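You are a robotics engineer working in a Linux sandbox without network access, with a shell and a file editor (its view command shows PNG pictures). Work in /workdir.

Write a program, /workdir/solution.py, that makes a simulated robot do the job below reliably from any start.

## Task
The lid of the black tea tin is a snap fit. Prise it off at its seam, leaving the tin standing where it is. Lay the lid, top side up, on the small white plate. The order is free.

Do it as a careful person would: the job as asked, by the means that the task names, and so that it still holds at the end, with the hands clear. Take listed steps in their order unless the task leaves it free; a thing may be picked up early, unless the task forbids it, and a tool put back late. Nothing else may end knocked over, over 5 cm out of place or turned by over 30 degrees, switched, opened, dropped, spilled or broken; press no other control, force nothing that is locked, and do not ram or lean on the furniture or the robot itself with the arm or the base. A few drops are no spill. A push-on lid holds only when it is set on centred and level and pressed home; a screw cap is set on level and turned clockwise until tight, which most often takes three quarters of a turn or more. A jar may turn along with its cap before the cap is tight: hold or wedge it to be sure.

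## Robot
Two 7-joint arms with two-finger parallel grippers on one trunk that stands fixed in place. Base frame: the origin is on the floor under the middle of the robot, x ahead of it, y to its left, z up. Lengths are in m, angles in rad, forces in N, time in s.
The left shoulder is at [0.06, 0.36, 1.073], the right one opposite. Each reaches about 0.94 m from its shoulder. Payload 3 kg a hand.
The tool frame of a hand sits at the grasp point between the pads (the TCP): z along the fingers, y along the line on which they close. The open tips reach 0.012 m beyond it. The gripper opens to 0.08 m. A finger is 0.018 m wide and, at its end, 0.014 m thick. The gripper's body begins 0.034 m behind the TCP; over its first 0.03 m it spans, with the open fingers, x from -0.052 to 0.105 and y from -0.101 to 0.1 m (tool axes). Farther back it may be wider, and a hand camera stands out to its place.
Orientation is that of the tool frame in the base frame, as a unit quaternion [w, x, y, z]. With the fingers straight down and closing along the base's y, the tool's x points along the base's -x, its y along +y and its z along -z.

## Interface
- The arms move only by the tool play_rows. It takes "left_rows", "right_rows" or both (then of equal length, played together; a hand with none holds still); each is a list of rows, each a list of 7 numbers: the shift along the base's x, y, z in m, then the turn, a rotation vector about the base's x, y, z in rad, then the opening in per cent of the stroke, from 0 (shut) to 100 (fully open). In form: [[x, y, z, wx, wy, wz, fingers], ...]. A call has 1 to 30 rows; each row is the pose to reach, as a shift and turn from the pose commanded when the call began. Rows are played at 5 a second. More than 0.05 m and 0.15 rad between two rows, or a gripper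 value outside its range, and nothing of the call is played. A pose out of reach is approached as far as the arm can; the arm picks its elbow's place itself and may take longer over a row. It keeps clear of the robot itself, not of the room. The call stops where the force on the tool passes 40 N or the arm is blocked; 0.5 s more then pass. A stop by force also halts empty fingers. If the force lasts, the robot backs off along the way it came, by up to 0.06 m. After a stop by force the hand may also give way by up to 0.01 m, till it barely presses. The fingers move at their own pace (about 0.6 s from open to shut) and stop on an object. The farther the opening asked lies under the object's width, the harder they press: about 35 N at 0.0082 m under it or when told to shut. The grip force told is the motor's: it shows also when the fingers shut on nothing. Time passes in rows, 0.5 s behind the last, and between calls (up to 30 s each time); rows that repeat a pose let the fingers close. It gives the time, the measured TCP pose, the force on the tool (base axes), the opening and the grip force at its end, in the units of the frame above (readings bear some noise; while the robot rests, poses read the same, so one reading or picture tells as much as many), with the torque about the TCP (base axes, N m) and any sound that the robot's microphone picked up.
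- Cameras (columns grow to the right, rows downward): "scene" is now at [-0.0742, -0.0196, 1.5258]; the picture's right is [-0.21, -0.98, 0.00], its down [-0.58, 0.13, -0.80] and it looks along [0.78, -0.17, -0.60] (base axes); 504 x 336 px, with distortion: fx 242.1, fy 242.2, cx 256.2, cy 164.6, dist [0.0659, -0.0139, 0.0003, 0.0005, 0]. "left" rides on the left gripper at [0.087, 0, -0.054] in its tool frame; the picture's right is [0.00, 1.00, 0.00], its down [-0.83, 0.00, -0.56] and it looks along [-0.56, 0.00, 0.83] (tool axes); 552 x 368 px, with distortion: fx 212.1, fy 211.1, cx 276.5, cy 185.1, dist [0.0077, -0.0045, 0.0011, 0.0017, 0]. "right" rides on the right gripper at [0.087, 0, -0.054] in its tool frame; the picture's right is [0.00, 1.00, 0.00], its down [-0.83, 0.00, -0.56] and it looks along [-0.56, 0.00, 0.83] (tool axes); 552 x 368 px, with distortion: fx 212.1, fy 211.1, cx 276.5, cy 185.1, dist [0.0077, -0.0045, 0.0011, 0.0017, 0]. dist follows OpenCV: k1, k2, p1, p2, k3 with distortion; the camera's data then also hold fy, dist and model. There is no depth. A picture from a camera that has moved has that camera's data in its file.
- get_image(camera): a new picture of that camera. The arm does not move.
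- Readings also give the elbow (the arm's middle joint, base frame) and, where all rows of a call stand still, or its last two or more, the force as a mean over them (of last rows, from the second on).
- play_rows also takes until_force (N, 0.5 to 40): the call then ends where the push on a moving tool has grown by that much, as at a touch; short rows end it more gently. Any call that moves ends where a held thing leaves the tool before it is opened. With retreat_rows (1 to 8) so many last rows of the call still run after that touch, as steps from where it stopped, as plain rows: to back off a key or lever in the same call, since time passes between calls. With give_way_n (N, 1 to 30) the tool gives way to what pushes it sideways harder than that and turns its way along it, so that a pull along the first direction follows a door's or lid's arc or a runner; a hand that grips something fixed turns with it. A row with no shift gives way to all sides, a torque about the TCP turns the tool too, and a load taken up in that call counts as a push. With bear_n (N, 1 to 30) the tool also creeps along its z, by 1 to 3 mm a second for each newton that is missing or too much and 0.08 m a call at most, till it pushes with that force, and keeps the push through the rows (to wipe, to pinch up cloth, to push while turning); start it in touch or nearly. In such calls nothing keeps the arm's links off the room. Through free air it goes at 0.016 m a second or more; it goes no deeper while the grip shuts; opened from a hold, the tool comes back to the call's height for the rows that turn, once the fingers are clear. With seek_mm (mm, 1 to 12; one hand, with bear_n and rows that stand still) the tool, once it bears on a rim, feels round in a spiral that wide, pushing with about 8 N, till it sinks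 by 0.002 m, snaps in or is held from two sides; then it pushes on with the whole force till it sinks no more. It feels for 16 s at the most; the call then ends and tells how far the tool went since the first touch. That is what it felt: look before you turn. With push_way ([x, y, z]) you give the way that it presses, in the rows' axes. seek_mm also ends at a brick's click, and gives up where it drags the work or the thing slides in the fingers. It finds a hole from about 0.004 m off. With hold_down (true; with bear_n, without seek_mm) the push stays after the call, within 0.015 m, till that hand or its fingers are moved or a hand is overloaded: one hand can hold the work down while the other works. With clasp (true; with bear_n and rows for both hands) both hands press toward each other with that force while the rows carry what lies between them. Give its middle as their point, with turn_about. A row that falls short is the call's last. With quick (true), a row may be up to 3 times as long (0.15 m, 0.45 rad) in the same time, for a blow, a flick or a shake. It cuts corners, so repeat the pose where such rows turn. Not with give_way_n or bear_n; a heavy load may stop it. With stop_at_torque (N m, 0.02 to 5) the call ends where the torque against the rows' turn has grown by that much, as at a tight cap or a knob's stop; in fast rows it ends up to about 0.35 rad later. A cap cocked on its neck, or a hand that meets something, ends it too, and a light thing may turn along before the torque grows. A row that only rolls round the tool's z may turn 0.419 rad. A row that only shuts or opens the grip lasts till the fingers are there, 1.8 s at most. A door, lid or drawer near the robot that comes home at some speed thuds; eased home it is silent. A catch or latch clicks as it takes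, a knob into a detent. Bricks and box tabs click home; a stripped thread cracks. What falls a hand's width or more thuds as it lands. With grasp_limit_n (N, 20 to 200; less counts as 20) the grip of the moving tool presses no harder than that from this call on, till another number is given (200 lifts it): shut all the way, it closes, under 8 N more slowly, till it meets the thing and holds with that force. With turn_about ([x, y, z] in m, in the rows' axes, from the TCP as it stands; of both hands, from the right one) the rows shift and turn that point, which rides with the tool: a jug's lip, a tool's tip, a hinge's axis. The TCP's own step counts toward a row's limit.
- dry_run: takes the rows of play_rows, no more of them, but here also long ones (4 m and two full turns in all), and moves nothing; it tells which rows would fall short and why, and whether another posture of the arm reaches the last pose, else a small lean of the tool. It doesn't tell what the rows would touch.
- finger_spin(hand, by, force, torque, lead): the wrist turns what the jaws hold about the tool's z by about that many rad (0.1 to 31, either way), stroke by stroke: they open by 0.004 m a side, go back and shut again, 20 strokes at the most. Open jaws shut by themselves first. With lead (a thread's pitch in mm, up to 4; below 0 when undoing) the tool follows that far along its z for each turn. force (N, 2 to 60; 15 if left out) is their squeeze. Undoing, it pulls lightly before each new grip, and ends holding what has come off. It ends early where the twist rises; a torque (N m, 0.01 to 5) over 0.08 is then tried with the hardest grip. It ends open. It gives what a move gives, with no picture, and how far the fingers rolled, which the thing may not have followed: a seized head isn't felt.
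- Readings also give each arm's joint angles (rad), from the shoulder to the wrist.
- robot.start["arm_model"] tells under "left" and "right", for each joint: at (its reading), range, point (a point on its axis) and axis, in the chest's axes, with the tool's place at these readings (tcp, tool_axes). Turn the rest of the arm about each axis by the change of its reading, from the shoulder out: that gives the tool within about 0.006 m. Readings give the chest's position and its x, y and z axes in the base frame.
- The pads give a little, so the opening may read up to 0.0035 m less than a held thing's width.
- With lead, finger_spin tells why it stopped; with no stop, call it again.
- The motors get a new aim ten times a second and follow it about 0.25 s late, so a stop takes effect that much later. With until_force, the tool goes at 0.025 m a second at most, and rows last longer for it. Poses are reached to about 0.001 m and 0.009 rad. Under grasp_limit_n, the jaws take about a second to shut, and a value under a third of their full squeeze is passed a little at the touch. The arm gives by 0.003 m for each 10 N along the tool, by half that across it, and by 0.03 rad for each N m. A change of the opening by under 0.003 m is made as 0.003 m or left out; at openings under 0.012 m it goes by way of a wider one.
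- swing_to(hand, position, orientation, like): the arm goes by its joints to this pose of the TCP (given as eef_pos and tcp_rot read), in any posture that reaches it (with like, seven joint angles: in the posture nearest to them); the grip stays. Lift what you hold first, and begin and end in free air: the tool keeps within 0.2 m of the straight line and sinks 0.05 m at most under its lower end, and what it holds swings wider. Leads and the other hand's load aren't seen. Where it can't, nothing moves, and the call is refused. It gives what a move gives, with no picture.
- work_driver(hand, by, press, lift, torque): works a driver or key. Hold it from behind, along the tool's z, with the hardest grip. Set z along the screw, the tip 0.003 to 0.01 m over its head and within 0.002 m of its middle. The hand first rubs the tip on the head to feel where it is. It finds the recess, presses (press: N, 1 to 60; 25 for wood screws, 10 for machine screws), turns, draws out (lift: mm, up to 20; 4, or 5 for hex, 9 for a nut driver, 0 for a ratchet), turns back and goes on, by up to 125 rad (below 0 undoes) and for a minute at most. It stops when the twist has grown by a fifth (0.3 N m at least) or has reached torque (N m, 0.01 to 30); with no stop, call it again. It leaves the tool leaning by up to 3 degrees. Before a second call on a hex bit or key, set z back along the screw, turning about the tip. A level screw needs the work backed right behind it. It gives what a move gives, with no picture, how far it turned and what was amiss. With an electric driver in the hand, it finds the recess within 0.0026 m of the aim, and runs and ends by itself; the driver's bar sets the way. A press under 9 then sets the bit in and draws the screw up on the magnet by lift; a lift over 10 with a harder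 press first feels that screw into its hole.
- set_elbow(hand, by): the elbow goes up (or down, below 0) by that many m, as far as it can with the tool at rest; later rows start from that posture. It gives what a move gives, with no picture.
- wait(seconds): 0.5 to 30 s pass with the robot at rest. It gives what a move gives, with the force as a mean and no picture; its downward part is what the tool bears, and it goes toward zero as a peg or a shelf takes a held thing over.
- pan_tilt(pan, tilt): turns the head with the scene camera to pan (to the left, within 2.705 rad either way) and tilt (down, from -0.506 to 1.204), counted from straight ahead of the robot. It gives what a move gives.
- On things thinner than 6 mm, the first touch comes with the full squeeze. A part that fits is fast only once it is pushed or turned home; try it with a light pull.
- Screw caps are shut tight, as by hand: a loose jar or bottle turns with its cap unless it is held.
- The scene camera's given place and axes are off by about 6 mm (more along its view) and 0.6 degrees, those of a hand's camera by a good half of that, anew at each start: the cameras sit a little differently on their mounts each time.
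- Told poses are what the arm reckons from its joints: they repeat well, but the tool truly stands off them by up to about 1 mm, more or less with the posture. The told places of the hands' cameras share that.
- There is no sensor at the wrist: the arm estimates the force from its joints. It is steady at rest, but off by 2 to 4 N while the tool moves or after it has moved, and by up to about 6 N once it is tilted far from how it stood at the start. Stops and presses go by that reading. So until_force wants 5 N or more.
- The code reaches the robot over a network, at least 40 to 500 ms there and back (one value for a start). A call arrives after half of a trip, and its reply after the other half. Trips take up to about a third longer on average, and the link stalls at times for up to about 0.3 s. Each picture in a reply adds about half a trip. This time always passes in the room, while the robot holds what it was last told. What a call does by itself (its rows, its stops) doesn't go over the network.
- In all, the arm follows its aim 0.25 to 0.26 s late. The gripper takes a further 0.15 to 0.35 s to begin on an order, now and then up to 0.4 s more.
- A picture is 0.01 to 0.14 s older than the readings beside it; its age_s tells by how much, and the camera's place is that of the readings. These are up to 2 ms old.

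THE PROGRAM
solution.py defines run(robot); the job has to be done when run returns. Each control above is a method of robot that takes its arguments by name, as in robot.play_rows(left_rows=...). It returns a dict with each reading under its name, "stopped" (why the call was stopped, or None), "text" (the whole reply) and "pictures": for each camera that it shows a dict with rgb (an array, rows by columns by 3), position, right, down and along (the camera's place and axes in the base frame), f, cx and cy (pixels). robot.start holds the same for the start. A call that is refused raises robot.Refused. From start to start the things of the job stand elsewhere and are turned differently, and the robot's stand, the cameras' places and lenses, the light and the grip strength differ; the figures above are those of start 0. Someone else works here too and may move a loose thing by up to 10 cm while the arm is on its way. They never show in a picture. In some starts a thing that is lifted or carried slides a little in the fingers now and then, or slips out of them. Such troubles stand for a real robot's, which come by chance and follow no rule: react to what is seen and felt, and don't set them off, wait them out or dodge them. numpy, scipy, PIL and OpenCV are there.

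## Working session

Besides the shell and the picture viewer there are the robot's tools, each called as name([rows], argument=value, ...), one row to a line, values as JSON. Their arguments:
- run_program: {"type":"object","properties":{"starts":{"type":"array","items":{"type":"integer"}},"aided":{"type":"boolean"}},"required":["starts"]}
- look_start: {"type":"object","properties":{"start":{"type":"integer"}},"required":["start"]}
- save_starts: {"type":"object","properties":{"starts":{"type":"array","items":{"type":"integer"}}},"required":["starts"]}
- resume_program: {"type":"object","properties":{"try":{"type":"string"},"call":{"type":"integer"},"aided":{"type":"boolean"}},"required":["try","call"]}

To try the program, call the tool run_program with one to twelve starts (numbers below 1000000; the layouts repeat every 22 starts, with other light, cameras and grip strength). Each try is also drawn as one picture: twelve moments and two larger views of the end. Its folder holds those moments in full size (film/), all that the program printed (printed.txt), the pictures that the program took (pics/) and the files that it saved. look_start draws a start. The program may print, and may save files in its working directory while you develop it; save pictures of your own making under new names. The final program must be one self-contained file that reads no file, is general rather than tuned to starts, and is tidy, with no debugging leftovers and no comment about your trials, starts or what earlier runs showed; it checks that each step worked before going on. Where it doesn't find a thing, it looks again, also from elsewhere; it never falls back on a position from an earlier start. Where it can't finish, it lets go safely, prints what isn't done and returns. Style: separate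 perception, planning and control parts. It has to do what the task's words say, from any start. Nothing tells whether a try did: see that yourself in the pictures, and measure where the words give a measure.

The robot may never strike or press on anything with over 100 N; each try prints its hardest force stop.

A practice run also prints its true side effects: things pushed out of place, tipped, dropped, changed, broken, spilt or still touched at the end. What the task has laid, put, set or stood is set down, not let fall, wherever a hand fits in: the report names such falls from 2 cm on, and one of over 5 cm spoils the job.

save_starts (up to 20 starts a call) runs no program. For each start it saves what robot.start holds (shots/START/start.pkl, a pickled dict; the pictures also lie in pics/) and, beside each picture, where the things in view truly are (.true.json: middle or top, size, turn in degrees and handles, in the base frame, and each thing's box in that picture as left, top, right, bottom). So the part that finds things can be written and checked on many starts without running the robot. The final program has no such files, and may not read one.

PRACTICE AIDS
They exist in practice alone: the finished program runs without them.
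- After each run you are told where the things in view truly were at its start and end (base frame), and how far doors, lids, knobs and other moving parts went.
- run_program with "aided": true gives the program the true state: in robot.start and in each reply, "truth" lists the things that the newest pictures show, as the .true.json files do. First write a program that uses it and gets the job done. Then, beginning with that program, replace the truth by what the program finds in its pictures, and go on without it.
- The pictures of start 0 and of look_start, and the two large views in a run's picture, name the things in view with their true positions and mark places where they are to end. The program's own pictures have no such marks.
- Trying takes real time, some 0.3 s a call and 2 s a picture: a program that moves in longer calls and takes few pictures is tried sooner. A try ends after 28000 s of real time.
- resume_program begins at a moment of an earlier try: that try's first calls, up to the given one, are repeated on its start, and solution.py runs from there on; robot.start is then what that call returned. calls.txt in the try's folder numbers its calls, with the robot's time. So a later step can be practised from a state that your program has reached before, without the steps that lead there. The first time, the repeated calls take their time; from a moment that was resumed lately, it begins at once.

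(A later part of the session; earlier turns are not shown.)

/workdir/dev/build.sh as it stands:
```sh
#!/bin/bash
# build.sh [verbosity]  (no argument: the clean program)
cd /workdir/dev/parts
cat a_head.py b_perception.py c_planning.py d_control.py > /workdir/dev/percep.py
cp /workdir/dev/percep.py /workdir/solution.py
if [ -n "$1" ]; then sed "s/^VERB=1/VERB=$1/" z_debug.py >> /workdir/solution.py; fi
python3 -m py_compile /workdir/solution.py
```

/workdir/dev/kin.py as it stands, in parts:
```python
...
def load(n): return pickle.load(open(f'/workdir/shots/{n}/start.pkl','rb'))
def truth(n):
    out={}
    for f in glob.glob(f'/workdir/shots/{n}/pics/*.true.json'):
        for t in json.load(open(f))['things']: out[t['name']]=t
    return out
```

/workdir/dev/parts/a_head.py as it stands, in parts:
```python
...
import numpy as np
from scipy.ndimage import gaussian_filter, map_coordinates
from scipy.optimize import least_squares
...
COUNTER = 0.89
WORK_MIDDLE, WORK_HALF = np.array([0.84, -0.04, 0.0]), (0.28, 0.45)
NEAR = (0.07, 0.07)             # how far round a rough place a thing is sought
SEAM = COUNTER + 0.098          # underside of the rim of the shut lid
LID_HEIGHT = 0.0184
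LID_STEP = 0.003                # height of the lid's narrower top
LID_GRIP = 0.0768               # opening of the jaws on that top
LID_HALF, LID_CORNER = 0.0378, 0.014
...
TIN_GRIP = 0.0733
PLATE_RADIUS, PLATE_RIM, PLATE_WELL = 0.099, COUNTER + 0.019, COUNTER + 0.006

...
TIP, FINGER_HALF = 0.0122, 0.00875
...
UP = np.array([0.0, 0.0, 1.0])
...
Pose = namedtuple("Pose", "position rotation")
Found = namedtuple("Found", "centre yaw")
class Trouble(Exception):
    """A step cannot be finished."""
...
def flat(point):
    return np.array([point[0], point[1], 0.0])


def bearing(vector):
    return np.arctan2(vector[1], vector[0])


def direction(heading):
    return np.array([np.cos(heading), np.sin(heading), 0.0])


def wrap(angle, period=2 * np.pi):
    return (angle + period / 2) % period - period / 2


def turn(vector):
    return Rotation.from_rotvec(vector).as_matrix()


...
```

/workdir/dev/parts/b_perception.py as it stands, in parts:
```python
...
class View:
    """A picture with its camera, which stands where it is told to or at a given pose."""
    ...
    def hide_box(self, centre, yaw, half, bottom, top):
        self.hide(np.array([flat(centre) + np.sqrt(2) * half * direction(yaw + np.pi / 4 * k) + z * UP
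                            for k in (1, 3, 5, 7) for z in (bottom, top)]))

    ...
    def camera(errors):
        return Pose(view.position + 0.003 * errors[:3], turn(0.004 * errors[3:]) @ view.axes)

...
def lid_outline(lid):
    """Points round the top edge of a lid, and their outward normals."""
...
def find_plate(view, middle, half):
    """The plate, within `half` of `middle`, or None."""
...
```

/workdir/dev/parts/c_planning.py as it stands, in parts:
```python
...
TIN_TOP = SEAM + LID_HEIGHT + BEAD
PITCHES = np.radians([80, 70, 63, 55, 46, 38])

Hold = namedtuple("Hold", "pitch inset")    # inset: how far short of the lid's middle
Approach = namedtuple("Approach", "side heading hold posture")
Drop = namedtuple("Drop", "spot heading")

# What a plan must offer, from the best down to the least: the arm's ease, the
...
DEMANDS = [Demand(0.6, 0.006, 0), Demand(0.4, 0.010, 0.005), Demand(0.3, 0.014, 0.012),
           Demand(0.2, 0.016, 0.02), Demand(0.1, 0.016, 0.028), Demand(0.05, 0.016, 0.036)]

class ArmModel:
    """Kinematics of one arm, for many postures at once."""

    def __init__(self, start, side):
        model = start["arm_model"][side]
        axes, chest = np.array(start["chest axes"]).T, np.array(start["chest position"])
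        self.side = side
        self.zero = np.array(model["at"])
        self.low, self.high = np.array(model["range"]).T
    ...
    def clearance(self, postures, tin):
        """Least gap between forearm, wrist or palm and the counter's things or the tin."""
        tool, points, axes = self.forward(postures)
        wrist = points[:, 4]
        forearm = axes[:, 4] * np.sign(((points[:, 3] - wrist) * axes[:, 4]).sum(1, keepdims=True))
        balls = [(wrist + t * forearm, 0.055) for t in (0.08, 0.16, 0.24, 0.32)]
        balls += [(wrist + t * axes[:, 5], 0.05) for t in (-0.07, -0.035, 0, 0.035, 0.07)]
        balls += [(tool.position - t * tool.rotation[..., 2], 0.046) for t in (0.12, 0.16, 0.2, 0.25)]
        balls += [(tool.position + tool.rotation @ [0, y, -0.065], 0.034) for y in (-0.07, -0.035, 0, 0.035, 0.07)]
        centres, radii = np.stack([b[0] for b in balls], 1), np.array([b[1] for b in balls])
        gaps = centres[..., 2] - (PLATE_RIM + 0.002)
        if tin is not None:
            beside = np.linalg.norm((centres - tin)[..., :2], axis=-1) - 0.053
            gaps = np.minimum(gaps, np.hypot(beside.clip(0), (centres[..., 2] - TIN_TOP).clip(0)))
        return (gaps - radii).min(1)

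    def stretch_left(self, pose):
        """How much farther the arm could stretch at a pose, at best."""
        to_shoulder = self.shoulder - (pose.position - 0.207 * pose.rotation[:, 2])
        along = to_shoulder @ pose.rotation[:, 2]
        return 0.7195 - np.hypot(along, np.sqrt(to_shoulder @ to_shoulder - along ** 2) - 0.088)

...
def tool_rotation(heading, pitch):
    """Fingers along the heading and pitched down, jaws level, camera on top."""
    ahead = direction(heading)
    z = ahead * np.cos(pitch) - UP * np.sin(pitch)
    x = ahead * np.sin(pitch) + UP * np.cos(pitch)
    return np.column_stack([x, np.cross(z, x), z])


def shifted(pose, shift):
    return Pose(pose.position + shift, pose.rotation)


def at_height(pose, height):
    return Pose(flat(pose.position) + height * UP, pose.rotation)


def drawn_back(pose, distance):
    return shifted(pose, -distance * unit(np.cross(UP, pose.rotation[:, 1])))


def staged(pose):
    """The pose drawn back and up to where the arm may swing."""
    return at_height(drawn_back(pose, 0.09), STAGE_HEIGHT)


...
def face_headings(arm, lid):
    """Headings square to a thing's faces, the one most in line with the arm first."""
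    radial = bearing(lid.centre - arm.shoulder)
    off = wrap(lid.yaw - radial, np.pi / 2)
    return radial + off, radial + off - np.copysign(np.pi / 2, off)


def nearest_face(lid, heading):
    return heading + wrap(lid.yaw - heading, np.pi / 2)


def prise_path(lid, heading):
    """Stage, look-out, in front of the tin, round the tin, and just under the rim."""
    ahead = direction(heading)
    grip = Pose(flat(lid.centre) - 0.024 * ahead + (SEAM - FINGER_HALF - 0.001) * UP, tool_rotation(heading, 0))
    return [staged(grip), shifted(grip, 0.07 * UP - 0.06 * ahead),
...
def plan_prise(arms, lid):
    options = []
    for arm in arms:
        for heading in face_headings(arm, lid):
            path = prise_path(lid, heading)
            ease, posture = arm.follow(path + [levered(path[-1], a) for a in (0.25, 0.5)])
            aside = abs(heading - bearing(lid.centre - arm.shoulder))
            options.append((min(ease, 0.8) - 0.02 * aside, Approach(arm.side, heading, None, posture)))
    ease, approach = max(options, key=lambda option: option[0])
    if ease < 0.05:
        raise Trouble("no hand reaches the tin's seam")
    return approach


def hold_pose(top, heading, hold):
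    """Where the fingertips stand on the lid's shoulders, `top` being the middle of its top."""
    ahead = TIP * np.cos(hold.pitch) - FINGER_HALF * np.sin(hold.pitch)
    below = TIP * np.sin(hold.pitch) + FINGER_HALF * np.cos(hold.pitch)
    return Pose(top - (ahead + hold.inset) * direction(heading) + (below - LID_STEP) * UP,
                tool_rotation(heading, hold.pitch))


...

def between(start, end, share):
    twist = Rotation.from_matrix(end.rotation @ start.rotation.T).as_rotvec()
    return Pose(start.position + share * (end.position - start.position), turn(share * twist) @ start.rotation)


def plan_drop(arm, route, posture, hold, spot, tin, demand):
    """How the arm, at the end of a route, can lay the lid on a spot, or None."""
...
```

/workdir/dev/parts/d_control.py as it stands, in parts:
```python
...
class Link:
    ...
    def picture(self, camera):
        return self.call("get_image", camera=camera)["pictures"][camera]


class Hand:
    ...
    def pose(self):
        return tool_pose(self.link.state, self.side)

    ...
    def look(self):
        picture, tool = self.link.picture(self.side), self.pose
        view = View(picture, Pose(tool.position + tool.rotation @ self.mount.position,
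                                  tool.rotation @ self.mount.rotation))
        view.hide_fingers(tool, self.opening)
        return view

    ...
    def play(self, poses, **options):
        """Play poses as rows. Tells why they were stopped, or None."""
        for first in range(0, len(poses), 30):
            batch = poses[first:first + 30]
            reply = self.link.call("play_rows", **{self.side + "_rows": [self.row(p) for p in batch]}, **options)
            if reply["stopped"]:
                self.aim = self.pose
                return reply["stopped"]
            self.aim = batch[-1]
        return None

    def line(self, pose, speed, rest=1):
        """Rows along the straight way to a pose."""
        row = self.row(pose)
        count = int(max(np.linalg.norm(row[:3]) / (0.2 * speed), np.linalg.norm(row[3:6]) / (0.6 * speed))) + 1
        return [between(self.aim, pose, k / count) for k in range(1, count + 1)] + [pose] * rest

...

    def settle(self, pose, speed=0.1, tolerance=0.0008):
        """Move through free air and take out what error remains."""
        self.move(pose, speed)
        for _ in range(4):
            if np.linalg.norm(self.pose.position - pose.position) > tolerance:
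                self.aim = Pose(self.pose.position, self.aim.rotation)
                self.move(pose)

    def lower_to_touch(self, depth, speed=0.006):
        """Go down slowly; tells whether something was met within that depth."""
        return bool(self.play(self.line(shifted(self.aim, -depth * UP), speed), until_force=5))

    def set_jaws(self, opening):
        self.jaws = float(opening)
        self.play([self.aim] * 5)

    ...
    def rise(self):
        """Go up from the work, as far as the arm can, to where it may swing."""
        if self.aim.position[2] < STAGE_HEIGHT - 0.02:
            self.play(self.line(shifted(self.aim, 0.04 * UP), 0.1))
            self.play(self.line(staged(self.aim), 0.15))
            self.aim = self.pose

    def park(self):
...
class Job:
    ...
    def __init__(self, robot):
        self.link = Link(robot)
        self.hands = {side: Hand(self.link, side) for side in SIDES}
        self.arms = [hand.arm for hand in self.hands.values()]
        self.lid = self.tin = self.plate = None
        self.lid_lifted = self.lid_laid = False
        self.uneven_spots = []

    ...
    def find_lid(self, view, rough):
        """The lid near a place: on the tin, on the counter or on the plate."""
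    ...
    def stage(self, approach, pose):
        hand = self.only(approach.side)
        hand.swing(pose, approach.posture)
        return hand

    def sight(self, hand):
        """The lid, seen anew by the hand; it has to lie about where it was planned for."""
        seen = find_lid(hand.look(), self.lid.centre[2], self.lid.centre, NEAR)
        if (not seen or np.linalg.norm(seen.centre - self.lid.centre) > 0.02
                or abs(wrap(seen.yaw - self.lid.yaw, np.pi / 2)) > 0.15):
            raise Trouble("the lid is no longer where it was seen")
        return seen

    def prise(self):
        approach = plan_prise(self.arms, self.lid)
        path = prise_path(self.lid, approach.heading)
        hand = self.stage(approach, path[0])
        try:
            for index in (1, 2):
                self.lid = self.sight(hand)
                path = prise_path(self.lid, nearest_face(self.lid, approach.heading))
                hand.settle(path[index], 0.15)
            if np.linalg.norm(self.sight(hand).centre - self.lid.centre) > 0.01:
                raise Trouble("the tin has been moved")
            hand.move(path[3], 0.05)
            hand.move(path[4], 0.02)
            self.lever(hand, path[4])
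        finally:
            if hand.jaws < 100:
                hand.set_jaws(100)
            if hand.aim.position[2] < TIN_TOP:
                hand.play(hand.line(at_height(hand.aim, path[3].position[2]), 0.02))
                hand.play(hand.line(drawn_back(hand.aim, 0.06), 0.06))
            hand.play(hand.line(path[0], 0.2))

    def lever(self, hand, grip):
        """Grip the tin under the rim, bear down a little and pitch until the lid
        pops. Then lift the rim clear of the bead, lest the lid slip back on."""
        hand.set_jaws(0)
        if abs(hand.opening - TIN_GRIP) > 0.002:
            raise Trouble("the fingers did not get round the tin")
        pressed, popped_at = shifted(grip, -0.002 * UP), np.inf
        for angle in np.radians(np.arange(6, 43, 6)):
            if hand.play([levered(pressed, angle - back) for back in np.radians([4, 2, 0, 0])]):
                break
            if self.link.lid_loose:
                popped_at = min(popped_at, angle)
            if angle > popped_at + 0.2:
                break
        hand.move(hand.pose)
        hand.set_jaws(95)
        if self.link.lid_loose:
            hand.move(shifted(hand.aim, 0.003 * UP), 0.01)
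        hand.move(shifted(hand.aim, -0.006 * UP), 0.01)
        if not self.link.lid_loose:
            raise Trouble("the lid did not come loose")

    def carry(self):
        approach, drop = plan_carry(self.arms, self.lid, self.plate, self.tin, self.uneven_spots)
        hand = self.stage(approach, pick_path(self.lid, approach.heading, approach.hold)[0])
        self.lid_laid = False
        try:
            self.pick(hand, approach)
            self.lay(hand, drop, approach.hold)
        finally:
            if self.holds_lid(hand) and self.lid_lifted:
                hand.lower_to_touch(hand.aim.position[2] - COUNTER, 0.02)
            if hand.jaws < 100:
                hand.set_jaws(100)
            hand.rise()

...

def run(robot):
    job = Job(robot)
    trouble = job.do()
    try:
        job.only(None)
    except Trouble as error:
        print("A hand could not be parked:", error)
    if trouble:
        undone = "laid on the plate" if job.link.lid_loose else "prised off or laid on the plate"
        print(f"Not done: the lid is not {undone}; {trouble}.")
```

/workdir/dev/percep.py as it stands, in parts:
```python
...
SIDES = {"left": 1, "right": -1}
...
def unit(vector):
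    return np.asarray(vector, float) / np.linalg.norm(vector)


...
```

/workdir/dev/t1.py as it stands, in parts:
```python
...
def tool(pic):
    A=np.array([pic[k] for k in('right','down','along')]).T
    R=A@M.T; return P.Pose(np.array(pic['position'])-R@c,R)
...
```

View /workdir/runs/035_start27/film.png

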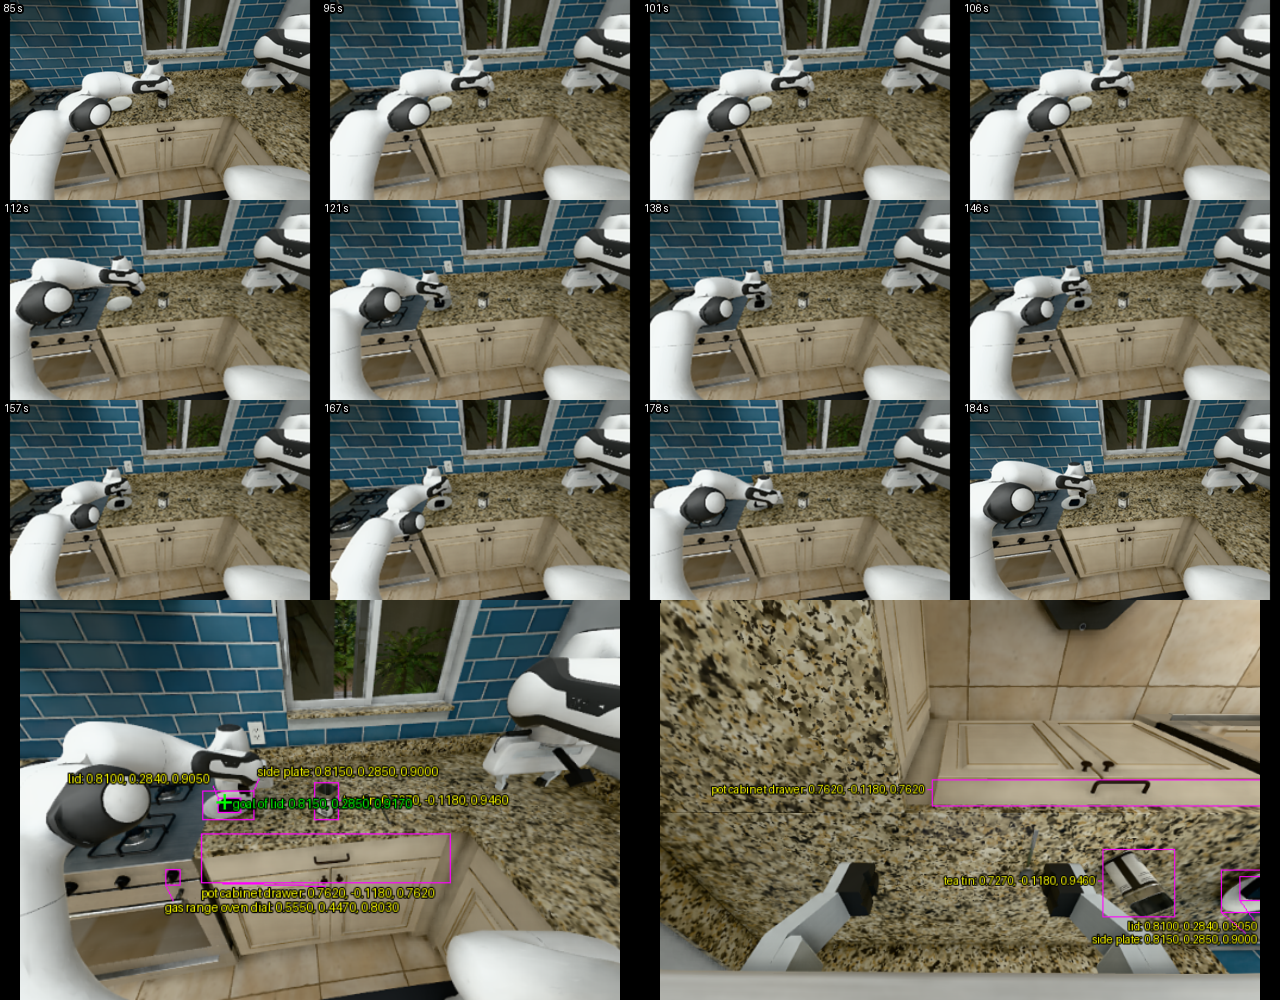

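```bash
cd /workdir; sed -n 60,72p runs/035_start27/calls.txt; ls runs/035_start27/film
```

```text
60 108.7 s play_rows
61 109.9 s play_rows
62 111.1 s play_rows
63 112.3 s play_rows
64 113.6 s play_rows
65 114.8 s play_rows
66 116.8 s play_rows
67 118.1 s play_rows
68 120.5 s play_rows
69 121.4 s play_rows
70 122.4 s play_rows
71 124.7 s play_rows
72 125.5 s play_rows
00_85s.png
01_95s.png
02_101s.png
03_106s.png
04_112s.png
05_121s.png
06_138s.png
07_146s.png
08_157s.png
09_167s.png
10_178s.png
11_184s.png
```

```bash
cd /workdir; python3 - <<'EOF'
s=open('dev/parts/c_planning.py').read()
s=s.replace('''class ArmModel:''','''# The hand as balls: middle in the tool frame and radius. Wrist, palm, camera.
HAND_BALLS = np.array([(0, 0, -z, 0.046) for z in (0.12, 0.16, 0.2, 0.25)]
                      + [(0, y, -0.065, 0.034) for y in (-0.07, -0.035, 0, 0.035, 0.07)]
                      + [(0.087, 0, -0.06, 0.03)])


def hand_balls(tool):
    return tool.position[..., None, :] + HAND_BALLS[:, :3] @ tool.rotation.swapaxes(-1, -2)


def distance_to_tin(points, tin):
    beside = np.linalg.norm((points - tin)[..., :2], axis=-1) - 0.053
    return np.hypot(beside.clip(0), (points[..., 2] - TIN_TOP).clip(0))


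class ArmModel:''')
a=s.index('        balls = [(wrist + t * forearm'); b=s.index('    def stretch_left')
s=s[:a]+'''        arm = [wrist + t * forearm for t in (0.08, 0.16, 0.24, 0.32)]
        arm += [wrist + t * axes[:, 5] for t in (-0.07, -0.035, 0, 0.035, 0.07)]
        centres = np.concatenate([np.stack(arm, 1), hand_balls(tool)], 1)
        gaps = centres[..., 2] - (PLATE_RIM + 0.002)
        if tin is not None:
            gaps = np.minimum(gaps, distance_to_tin(centres, tin))
        return (gaps - np.r_[[0.055] * 4, [0.05] * 5, HAND_BALLS[:, 3]]).min(1)

'''+s[b:]
a=s.index('def hold_pose')
s=s[:a]+'''def tips_pose(point, heading, pitch):
    """The pose with the fingertips' lowest edge at a point."""
    rotation = tool_rotation(heading, pitch)
    return Pose(point - rotation @ [-FINGER_HALF, 0, TIP], rotation)


def hold_pose(lid, hold):
    """The fingertips standing on the shoulders of a lid that is turned to their heading."""
    return tips_pose(lid.centre - hold.inset * direction(lid.yaw) - LID_STEP * UP, lid.yaw, hold.pitch)


def pick_path(lid, hold):
    """Stage, look-out, just over the lid, and on it."""
    on = hold_pose(lid, hold)
    return [staged(on), shifted(on, 0.05 * UP), shifted(on, 0.010 * UP), on]


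def carry_path(start, end, hold, tin):
    """The hand's way with the lid between two of its places, ending low over the
    second. It keeps as low as the plate's rim and the tin allow."""
    count = int(np.linalg.norm(flat(end.centre - start.centre)) / 0.03) + 2
    lids = [Found(flat(start.centre + share * (end.centre - start.centre)),
                  start.yaw + share * wrap(end.yaw - start.yaw)) for share in np.linspace(0, 1, count)]
    tops = [next((top for top in CARRY_TOPS if passes_tin(lid._replace(centre=lid.centre + top * UP), hold, tin)),
                 CARRY_TOPS[-1]) for lid in lids]
    path = [hold_pose(lid._replace(centre=lid.centre + top * UP), hold)
            for lid, top in zip(lids, maximum_filter1d(tops, 3))]
    return path + [at_height(path[-1], hold_pose(Found(CARRY_TOPS[0] * UP, 0), hold).position[2])]


def passes_tin(lid, hold, tin):
    """Whether a lid held lower than the tin's top, and the hand on it, are clear of the tin."""
    gaps = distance_to_tin(hand_balls(hold_pose(lid, hold)), tin) - HAND_BALLS[:, 3]
    return distance_to_tin(lid.centre, tin) > 0.07 and gaps.min() > 0.02


def plan_drop(arm, lid, route, posture, hold, spot, tin, demand):
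    """How the lid will lie on a spot when the arm, at the end of a route, takes it there. Or None."""
    radial = bearing(spot - arm.shoulder)
    if spot[2] > COUNTER:
        spot = spot - demand.shortfall * direction(radial)
    for off in (0, 0.3, -0.3, 0.6, -0.6, 0.9, -0.9):
        drop = Found(spot + LID_HEIGHT * UP, radial + off)
        down = hold_pose(drop, hold)
        way = carry_path(lid or drop, drop, hold, tin)
        if arm.follow(route + way[:-1:2] + [way[-1], down, staged(down)], tin, posture)[0] >= demand.ease:
            return drop
    return None


def fingers_fit(lid, plate):
    """Whether both fingertips on a lid stay off the plate's rim."""
    across = direction(lid.yaw + np.pi / 2)
    return lid.centre[2] > PLATE_RIM + LID_STEP or all(
        np.linalg.norm(flat(lid.centre + side * 0.047 * across - plate)) > PLATE_RADIUS + 0.012 for side in (-1, 1))


def plan_leg(arm, lid, spot, tin, plate, demand, holds):
    """One hand's way with the lid to a spot: approach and drop, or None."""
    faces = [Found(lid.centre, heading) for heading in face_headings(arm, lid)]
    for hold in holds:
        for face in (face for face in faces if fingers_fit(face, plate)):
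            route = pick_path(face, hold)
            ease, posture = arm.follow(route, tin)
            drop = ease >= demand.ease and plan_drop(arm, face, route, posture, hold, spot, tin, demand)
            if drop:
                return Approach(arm.side, face.yaw, hold, posture), drop
    return None


def relay_spots(tin, plate, refused):
    """Free places on the counter between the arms, the handiest first."""
    spots = [np.array([x, y, COUNTER]) for x in (0.72, 0.76, 0.80) for y in np.arange(-0.15, 0.16, 0.03)]
    keep_off = [(tin, 0.15), (plate, PLATE_RADIUS + 0.08)] + [(spot, 0.07) for spot in refused]
    free = [s for s in spots if all(np.linalg.norm(flat(s - p)) > gap for p, gap in keep_off)]
    return sorted(free, key=lambda s: np.hypot(s[0], abs(s[1]) + 0.3))[:4]


def replan_drop(arm, lid, posture, hold, plate, tin, refused):
    """Where the lid goes from where it is held: on the plate or else on the counter."""
    for spot in [flat(plate) + PLATE_WELL * UP] + relay_spots(tin, plate, refused):
        for demand in DEMANDS[1:]:
            drop = plan_drop(arm, lid, [], posture, hold, spot, tin, demand)
            if drop:
                return drop
    raise Trouble("there is no place in reach to lay the lid")


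def plan_carry(arms, lid, plate, tin, refused):
    """The next leg of the lid's way: straight to the plate or, where that is too
    far, to a place from which the rest can be done."""
    well = flat(plate) + PLATE_WELL * UP
    for demand in DEMANDS:
        holds = [Hold(pitch, demand.inset) for pitch in PITCHES]
        finishers = []
        for arm in sorted(arms, key=lambda arm: np.linalg.norm(well - arm.shoulder)):
            fit = [hold for hold in holds if plan_drop(arm, None, [], None, hold, well, tin, demand)]
            leg = plan_leg(arm, lid, well, tin, plate, demand, fit)
            if leg:
                return leg
            finishers.append((arm, fit))
        if not any(fit for _, fit in finishers):
            continue
        for spot in relay_spots(tin, plate, refused):
            for first in arms:
                leg = plan_leg(first, lid, spot, tin, plate, demand, holds)
                if leg and any(plan_leg(arm, leg[1], well, tin, plate, demand, fit) for arm, fit in finishers):
                    return leg
    raise Trouble("no hand can take the lid to the plate")


def on_plate_slope(lid, plate):
    """Whether a lid may rest on the plate's slope or rim, and not flat in its well or on the counter."""
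    radii = np.linalg.norm((lid_outline(lid)[0] - plate)[:, :2], axis=1)
    return lid.centre[2] < SEAM and radii.max() > PLATE_FLAT and radii.min() < PLATE_RADIUS + 0.008


def nudge_points(lid, plate):
    """The way of shut fingertips that slide a lid down into the plate's well or,
    if it leans on the plate from outside, off its rim."""
    outward = flat(lid.centre - plate)
    radius = np.linalg.norm(outward)
    ends = (radius + 0.08, 0.057) if radius < PLATE_RADIUS else (radius - 0.08, PLATE_RADIUS)
    radii = np.linspace(*ends, 8)
    heights = np.interp(radii, (0.057, 0.078), (PLATE_WELL + 0.008, PLATE_RIM + 0.004))
    return flat(plate) + np.outer(radii, outward / radius) + np.outer(heights, UP)


def plan_nudge(arms, lid, plate, tin):
    """Approach and path for that: stage, over the way's beginning, and along it."""
    points = nudge_points(lid, plate)
    options = []
    for pitch in PITCHES:
        for arm in arms:
            for heading in bearing(lid.centre - arm.shoulder) + np.array([0, 0.5, -0.5]):
                push = [tips_pose(point, heading, pitch) for point in points]
                path = [staged(push[0]), shifted(push[0], 0.05 * UP), *push]
                ease, posture = arm.follow(path + [staged(push[-1])], tin)
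                options.append((ease, Approach(arm.side, heading, None, posture), path))
        ease, approach, path = max(options, key=lambda option: option[0])
        if ease > 0.5:
            break
    if ease < 0.05:
        raise Trouble("no hand reaches the lid on the plate's rim")
    return approach, path
'''
s=s.replace('''Drop = namedtuple("Drop", "spot heading")
''','')
s=s.replace('''PITCHES =''','''CARRY_TOPS = np.linspace(PLATE_RIM + 0.013, TIN_TOP + 0.008, 7) + LID_HEIGHT
PITCHES =''')
open('dev/parts/c_planning.py','w').write(s)

s=open('dev/parts/a_head.py').read()
s=s.replace("gaussian_filter, map_coordinates","gaussian_filter, map_coordinates, maximum_filter1d")
s=s.replace("PLATE_RADIUS, PLATE_RIM, PLATE_WELL = 0.099, COUNTER + 0.019, COUNTER + 0.006","PLATE_RADIUS, PLATE_RIM = 0.099, COUNTER + 0.019\nPLATE_FLAT, PLATE_WELL = 0.064, COUNTER + 0.006     # radius and height of its flat middle")
open('dev/parts/a_head.py','w').write(s)

s=open('dev/parts/d_control.py').read()
a=s.index('    def line(self'); b=s.index('    def settle(self')
s=s[:a]+'''    def line(self, poses, speed):
        """Rows along straight ways through poses, with one of rest at the end."""
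        rows = []
        for start, end in zip([self.aim, *poses], poses):
            twist = Rotation.from_matrix(end.rotation @ start.rotation.T).magnitude()
            count = int(max(np.linalg.norm(end.position - start.position), twist / 3) / (0.2 * speed)) + 1
            rows += [between(start, end, k / count) for k in range(1, count + 1)]
        return rows + rows[-1:]

    def follow(self, poses, speed, **options):
        stopped = self.play(self.line(poses, speed), **options)
        error = np.linalg.norm(self.pose.position - poses[-1].position)
        if error > 0.004:
            self.aim = self.pose
        if stopped or error > 0.008:
            raise Trouble(f"the {self.side} hand did not get where it should ({stopped or 'fell short'})")

    def move(self, pose, speed=0.2, **options):
        self.follow([pose], speed, **options)

    def feel_to(self, pose, speed=0.025):
        """Move where something may be in the way, and give up at a touch."""
        self.move(pose, speed, until_force=8)

    def try_to(self, pose, speed):
        """Move as far toward a pose as the arm can."""
        self.play(self.line([pose], speed))
        if np.linalg.norm(self.pose.position - pose.position) > 0.004:
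            self.aim = self.pose

'''+s[b:]
s=s.replace("self.play(self.line(shifted(self.aim, -depth * UP), speed), until_force=5)","self.play(self.line([shifted(self.aim, -depth * UP)], speed), until_force=5)")
s=s.replace('''            self.play(self.line(shifted(self.aim, 0.04 * UP), 0.1))
            self.play(self.line(staged(self.aim), 0.15))
            self.aim = self.pose
''','''            self.try_to(shifted(self.aim, 0.04 * UP), 0.1)
            self.try_to(staged(self.aim), 0.15)
''')
s=s.replace('''                hand.play(hand.line(at_height(hand.aim, path[3].position[2]), 0.02))
                hand.play(hand.line(drawn_back(hand.aim, 0.06), 0.06))
            hand.play(hand.line(path[0], 0.2))''','''                hand.try_to(at_height(hand.aim, path[3].position[2]), 0.02)
                hand.try_to(drawn_back(hand.aim, 0.06), 0.06)
            hand.try_to(path[0], 0.2)''')
s=s.replace("self.lid_lifted = self.lid_laid = False","self.lid_lifted = self.lid_laid = self.lid_astray = False")
s=s.replace('''                    return None
                else:
                    self.carry()''','''                    return None
                elif self.lid_astray and on_plate_slope(self.lid, self.plate):
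                    self.nudge()
                else:
                    self.carry()''')
a=s.index('    def carry(self'); b=s.index('def run(robot)')
s=s[:a]+'''    def nudge(self):
        """Slide a lid that has fallen on the plate's rim to where it lies flat."""
        approach, path = plan_nudge(self.arms, self.lid, self.plate, self.tin)
        hand = self.stage(approach, path[0])
        try:
            hand.set_jaws(0)
            hand.settle(path[1])
            hand.feel_to(path[2])
            hand.follow(path[3:], 0.02, until_force=8)
            self.lid_astray = np.linalg.norm(flat(self.lid.centre - self.plate)) < PLATE_RADIUS
        finally:
            hand.rise()
            hand.set_jaws(100)

    def carry(self):
        approach, drop = plan_carry(self.arms, self.lid, self.plate, self.tin, self.uneven_spots)
        self.lid = Found(self.lid.centre, approach.heading)
        hand = self.stage(approach, pick_path(self.lid, approach.hold)[0])
        self.lid_laid, self.lid_astray = False, True
        try:
            self.pick(hand, approach.hold)
            self.lay(hand, drop, approach.hold)
            self.lid_astray = False
        finally:
            if self.holds_lid(hand):
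                hand.lower_to_touch(hand.aim.position[2] - COUNTER, 0.02)
            if hand.jaws < 100:
                hand.set_jaws(100)
            hand.rise()

    @staticmethod
    def holds_lid(hand):
        return hand.jaws == 0 and abs(hand.opening - LID_GRIP) < 0.0028

    def straddle(self, hand, hold):
        """Get the fingertips down on either side of the lid's top. A short squeeze
        tells whether they are, and centres the lid between them. Gives the pose of the hold."""
        self.sight(hand)
        hand.settle(pick_path(self.lid, hold)[1])
        self.sight(hand)
        hand.feel_to(pick_path(self.lid, hold)[2])
        for aside in (0, 0.001, -0.001):
            self.sight(hand)
            _, _, over, on = (shifted(pose, aside * pose.rotation[:, 1]) for pose in pick_path(self.lid, hold))
            hand.settle(shifted(on, 0.0055 * UP), 0.02, 0.0003)
            hand.move(shifted(on, 0.001 * UP), 0.01)
            hand.set_jaws(92)
            between_pads = abs(hand.opening - LID_GRIP) < 0.0015
            hand.set_jaws(100)
            if between_pads:
                return on
            hand.move(over, 0.02)
        raise Trouble("the fingers did not get round the lid")

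    def pick(self, hand, hold):
        """Take the lid by its top, with both fingertips standing on its shoulders."""
        on = self.straddle(hand, hold)
        hand.move(shifted(on, -0.0015 * UP), 0.005)
        hand.set_jaws(92)
        if abs(hand.opening - LID_GRIP) > 0.0025:
            raise Trouble("the fingers missed the lid")
        hand.set_jaws(0)
        if not self.link.lid_loose:
            raise Trouble("the lid snapped back on")
        self.lid_lifted = True
        hand.move(shifted(on, 0.012 * UP), 0.02)

    def lay(self, hand, drop, hold):
        """Bring the lid low over its place, make sure of that, and set it down by touch."""
        for _ in range(4):
            hand.follow(carry_path(self.lid, drop, hold, self.tin), 0.1)
            if not self.holds_lid(hand):
                raise Trouble("the lid slipped out of the fingers")
            self.lid = Found(flat(drop.centre) + CARRY_TOPS[0] * UP, drop.yaw)
            onto_plate = drop.centre[2] > PLATE_RIM
            if not onto_plate or self.plate_stayed(hand):
                if self.touch_down(hand, hold_pose(drop, hold)) or onto_plate:
                    hand.set_jaws(100)
                    hand.move(shifted(hand.aim, 0.012 * UP), 0.03)
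                    self.lid_laid = onto_plate
                    return
                self.uneven_spots.append(drop.centre)
            drop = replan_drop(hand.arm, self.lid, hand.posture, hold, self.plate, self.tin, self.uneven_spots)
        raise Trouble("no place for the lid could be made sure of")

    def plate_stayed(self, hand):
        """Look for the plate round the held lid, or else from the head, and note where it is."""
        view = hand.look()
        view.hide_box(*self.lid, LID_HALF + 0.003, self.lid.centre[2] - LID_HEIGHT, self.lid.centre[2])
        seen = (find_plate(view, self.plate, (0.13, 0.13))
                or find_plate(View(self.link.picture("scene")), WORK_MIDDLE, WORK_HALF))
        if not seen:
            raise Trouble("the plate is no longer where it was seen")
        stayed = np.linalg.norm(seen.centre - self.plate) < 0.008
        self.plate = seen.centre
        return stayed

    @staticmethod
    def touch_down(hand, down):
        """Lower the lid until it is felt to rest. Tells whether it lies as low as it should."""
        hand.feel_to(shifted(down, 0.016 * UP))
        for _ in range(3):
            hand.lower_to_touch(hand.aim.position[2] - down.position[2] + 0.008)
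            if hand.pose.position[2] < down.position[2] + 0.003:
                return True
        return False


'''+s[b:]
a=s.index('    def sight(self'); b=s.index('    def lever(self')
s=s[:a]+'''    def sight(self, hand, tolerance=0.02):
        """Place the lid anew with the hand's camera; it has to lie about where it was planned for."""
        seen = find_lid(hand.look(), self.lid.centre[2], self.lid.centre, NEAR)
        turned = seen and wrap(seen.yaw - self.lid.yaw, np.pi / 2)
        if not seen or np.linalg.norm(seen.centre - self.lid.centre) > tolerance or abs(turned) > 0.2:
            raise Trouble("the lid is no longer where it was seen")
        self.lid = Found(seen.centre, self.lid.yaw + turned)

    def prise(self):
        approach = plan_prise(self.arms, self.lid)
        self.lid = Found(self.lid.centre, approach.heading)
        path = prise_path(self.lid)
        hand = self.stage(approach, path[0])
        try:
            for index in (1, 2):
                self.sight(hand)
                path = prise_path(self.lid)
                hand.settle(path[index], 0.15)
            self.sight(hand, 0.012)
            hand.move(path[3], 0.05)
            hand.move(path[4], 0.02)
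            self.lever(hand, path[4])
        finally:
            if hand.jaws < 100:
                hand.set_jaws(100)
            if hand.aim.position[2] < TIN_TOP:
                hand.try_to(at_height(hand.aim, path[3].position[2]), 0.02)
                hand.try_to(drawn_back(hand.aim, 0.06), 0.06)
            hand.try_to(path[0], 0.2)

'''+s[b:]
open('dev/parts/d_control.py','w').write(s)

s=open('dev/parts/c_planning.py').read()
s=s.replace('''def nearest_face(lid, heading):
    return heading + wrap(lid.yaw - heading, np.pi / 2)


def prise_path(lid, heading):
    """Stage, look-out, in front of the tin, round the tin, and just under the rim."""
    ahead = direction(heading)
    grip = Pose(flat(lid.centre) - 0.024 * ahead + (SEAM - FINGER_HALF - 0.001) * UP, tool_rotation(heading, 0))''','''def prise_path(lid):
    """Stage, look-out, in front of the tin, round the tin, and just under the rim,
    for a lid that is turned to the hand's heading."""
    ahead = direction(lid.yaw)
    grip = Pose(flat(lid.centre) - 0.024 * ahead + (SEAM - FINGER_HALF - 0.001) * UP, tool_rotation(lid.yaw, 0))''')
s=s.replace("path = prise_path(lid, heading)","path = prise_path(Found(lid.centre, heading))")
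s=s.replace('''def drawn_back(''','''def between(start, end, share):
    twist = Rotation.from_matrix(end.rotation @ start.rotation.T).as_rotvec()
    return Pose(start.position + share * (end.position - start.position), turn(share * twist) @ start.rotation)


def drawn_back(''')
open('dev/parts/c_planning.py','w').write(s)
EOF
dev/build.sh 2; cat dev/tplan.py
```

```text
import sys,time; sys.path.insert(0,'/workdir/dev')
from kin import load,truth
from percep import *
np.set_printoptions(precision=2,suppress=True,linewidth=160)
for n in range(22):
    s=load(n); T=truth(n); L=np.array(T['lid']['centre']); P=np.array(T['side plate']['centre']); t0=time.time()
    arms=[ArmModel(s,h) for h in SIDES]; A={a.side:a for a in arms}
    lid=Found(flat(L)+TIN_TOP*UP,np.radians(T['lid']['yaw']))
    a=plan_prise(arms,lid); line='%2d prise %5s %4.0f'%(n,a.side,np.degrees(a.heading-bearing(L-A[a.side].shoulder)))
    for k in range(3):
        try: a,d=plan_carry(arms,lid,P,L,[])
        except Trouble as e: line+=str(e); break
        line+=' | %5s p%.0f i%.0f off%4.0f -> %3.0f short %.0f'%(a.side,np.degrees(a.hold.pitch),a.hold.inset*1000,np.degrees(a.heading-bearing(lid.centre-A[a.side].shoulder)),np.degrees(d.heading-bearing(d.spot-A[a.side].shoulder)),1000*np.linalg.norm(flat(d.spot-P)))
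        if d.spot[2]>COUNTER+0.001: break
        lid=Found(d.spot+LID_HEIGHT*UP,d.heading)
    print(line,'%.1fs'%(time.time()-t0))
```

```bash
cd /workdir; sed -i 's/d\.heading/d.yaw/g; s/d\.spot\[2\]>COUNTER+0.001/d.centre[2]>PLATE_RIM/; s/lid=Found(d.spot+LID_HEIGHT\*UP,d.yaw)/lid=d/; s/d\.spot/d.centre/g' dev/tplan.py; python3 dev/tplan.py; cat > dev/t8.py <<'EOF'
import sys,time; sys.path.insert(0,'/workdir/dev')
from kin import load,truth
from percep import *
for n in range(22):
    s=load(n); T=truth(n); L=np.array(T['lid']['centre']); P=np.array(T['side plate']['centre'])
    arms=[ArmModel(s,h) for h in SIDES]; line='%d'%n
    for r in (.05,.09,.12):
        lid=Found(flat(P)+r*unit(flat(L-P))+.92*UP,0)
        try: a,path=plan_nudge(arms,lid,P,L); line+=' %s p%.0f'%(a.side[0],np.degrees(np.arcsin(-path[2].rotation[2,2])))
        except Trouble: line+=' FAIL'
    print(line,end=' | ')
h=Hold(1.2,.006)
for hd in (0,.8,1.57):
    print([round(p.position[2]-hold_pose(Found((COUNTER+LID_HEIGHT)*UP,0),h).position[2],3).item() for p in carry_path(Found(np.array([.75,-.1,1.007]),hd),Found(np.array([.75,.25,.914]),hd),h,np.array([.75,-.1,0]))])
EOF
python3 dev/t8.py
```

```text
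 0 prise  left  -16 | right p80 i6 off -70 ->   0 short 0 1.0s
 1 prise right  -27 |  left p80 i6 off  28 ->   0 short 0 0.6s
 2 prise  left  -19 | right p80 i6 off -75 ->   0 short 0 1.1s
 3 prise  left  -41 |  left p46 i6 off  49 ->   0 short 0 0.6s
 4 prise right  -79 |  left p80 i6 off -17 ->   0 short 0 0.6s
 5 prise right   25 |  left p70 i6 off  -9 ->   0 short 0 0.6s
 6 prise  left  -38 |  left p38 i6 off -38 -> -34 short 0 1.0s
 7 prise right  -23 | right p80 i6 off -23 ->   0 short 0 0.9s
 8 prise right   43 |  left p38 i6 off   2 ->   0 short 0 0.4s
 9 prise  left  -22 |  left p46 i6 off  68 ->   0 short 0 0.6s
10 prise right   31 |  left p63 i6 off  -9 ->   0 short 0 0.6s
11 prise right   40 |  left p70 i6 off   5 ->   0 short 0 0.6s
12 prise  left  -19 |  left p46 i10 off  71 ->  -0 short 5 6.4s
13 prise right  -30 | right p55 i6 off -30 ->   0 short 0 0.8s
14 prise right   26 |  left p63 i6 off -11 ->   0 short 0 0.7s
15 prise right   39 | right p80 i6 off -51 ->   0 short 242 |  left p46 i6 off  57 ->   0 short 0 1.0s
16 prise right   31 | right p38 i14 off  31 ->  34 short 220 |  left p80 i6 off   2 ->   0 short 0 2.6s
17 prise  left  -27 | right p70 i6 off   3 ->   0 short 0 1.1s
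18 prise right  -21 |  left p55 i6 off  30 ->   0 short 0 0.6s
19 prise right   38 |  left p63 i6 off   5 ->   0 short 0 0.6s
20 prise right  -75 | right p80 i6 off  15 ->   0 short 305 |  left p55 i6 off  57 ->   0 short 0 1.1s
21 prise right  -23 | right p63 i16 off -23 ->   0 short 28 2.6s
0 l p80 r p80 l p80 | 1 l p38 l p38 l p80 | 2 l p38 FAIL l p46 | 3 l p55 l p55 l p55 | 4 l p80 l p80 l p80 | 5 l p80 l p80 l p80 | 6 l p80 l p80 l p80 | 7 l p80 l p80 l p80 | 8 l p46 l p46 l p46 | 9 l p63 l p70 l p63 | 10 l p80 l p38 l p80 | 11 l p80 l p70 l p80 | 12 l p55 l p55 l p55 | 13 l p70 l p63 l p70 | 14 l p80 l p70 l p80 | 15 l p46 l p46 l p46 | 16 l p63 l p55 l p70 | 17 r p80 FAIL r p80 | 18 l p70 l p70 l p70 | 19 l p80 l p80 l p80 | 20 l p55 l p55 l p55 | 21 FAIL FAIL FAIL | [0.125, 0.125, 0.125, 0.125, 0.125, 0.125, 0.079, 0.032, 0.032, 0.032, 0.032, 0.032, 0.032, 0.032]
[0.125, 0.125, 0.125, 0.125, 0.125, 0.125, 0.079, 0.032, 0.032, 0.032, 0.032, 0.032, 0.032, 0.032]
[0.125, 0.125, 0.125, 0.125, 0.125, 0.125, 0.032, 0.032, 0.032, 0.032, 0.032, 0.032, 0.032, 0.032]
```

```bash
cd /workdir; sed -i 's/np.array(\[0, 0.5, -0.5\])/np.array([0, 0.5, -0.5, 1.0, -1.0])/' dev/parts/c_planning.py; dev/build.sh 2; cat > dev/lg.sh <<'EOF'
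#!/bin/bash
# lg.sh run-prefix : compact logs
for d in /workdir/runs/$1*; do echo "== $(basename $d)"; grep -E "stage|!!|heard|none|jaws 92|^end|nudge" $d/log.txt | head -${2:-40} | cut -c1-${3:-150}; done
EOF
chmod +x dev/lg.sh
```

```text
(no output)
```

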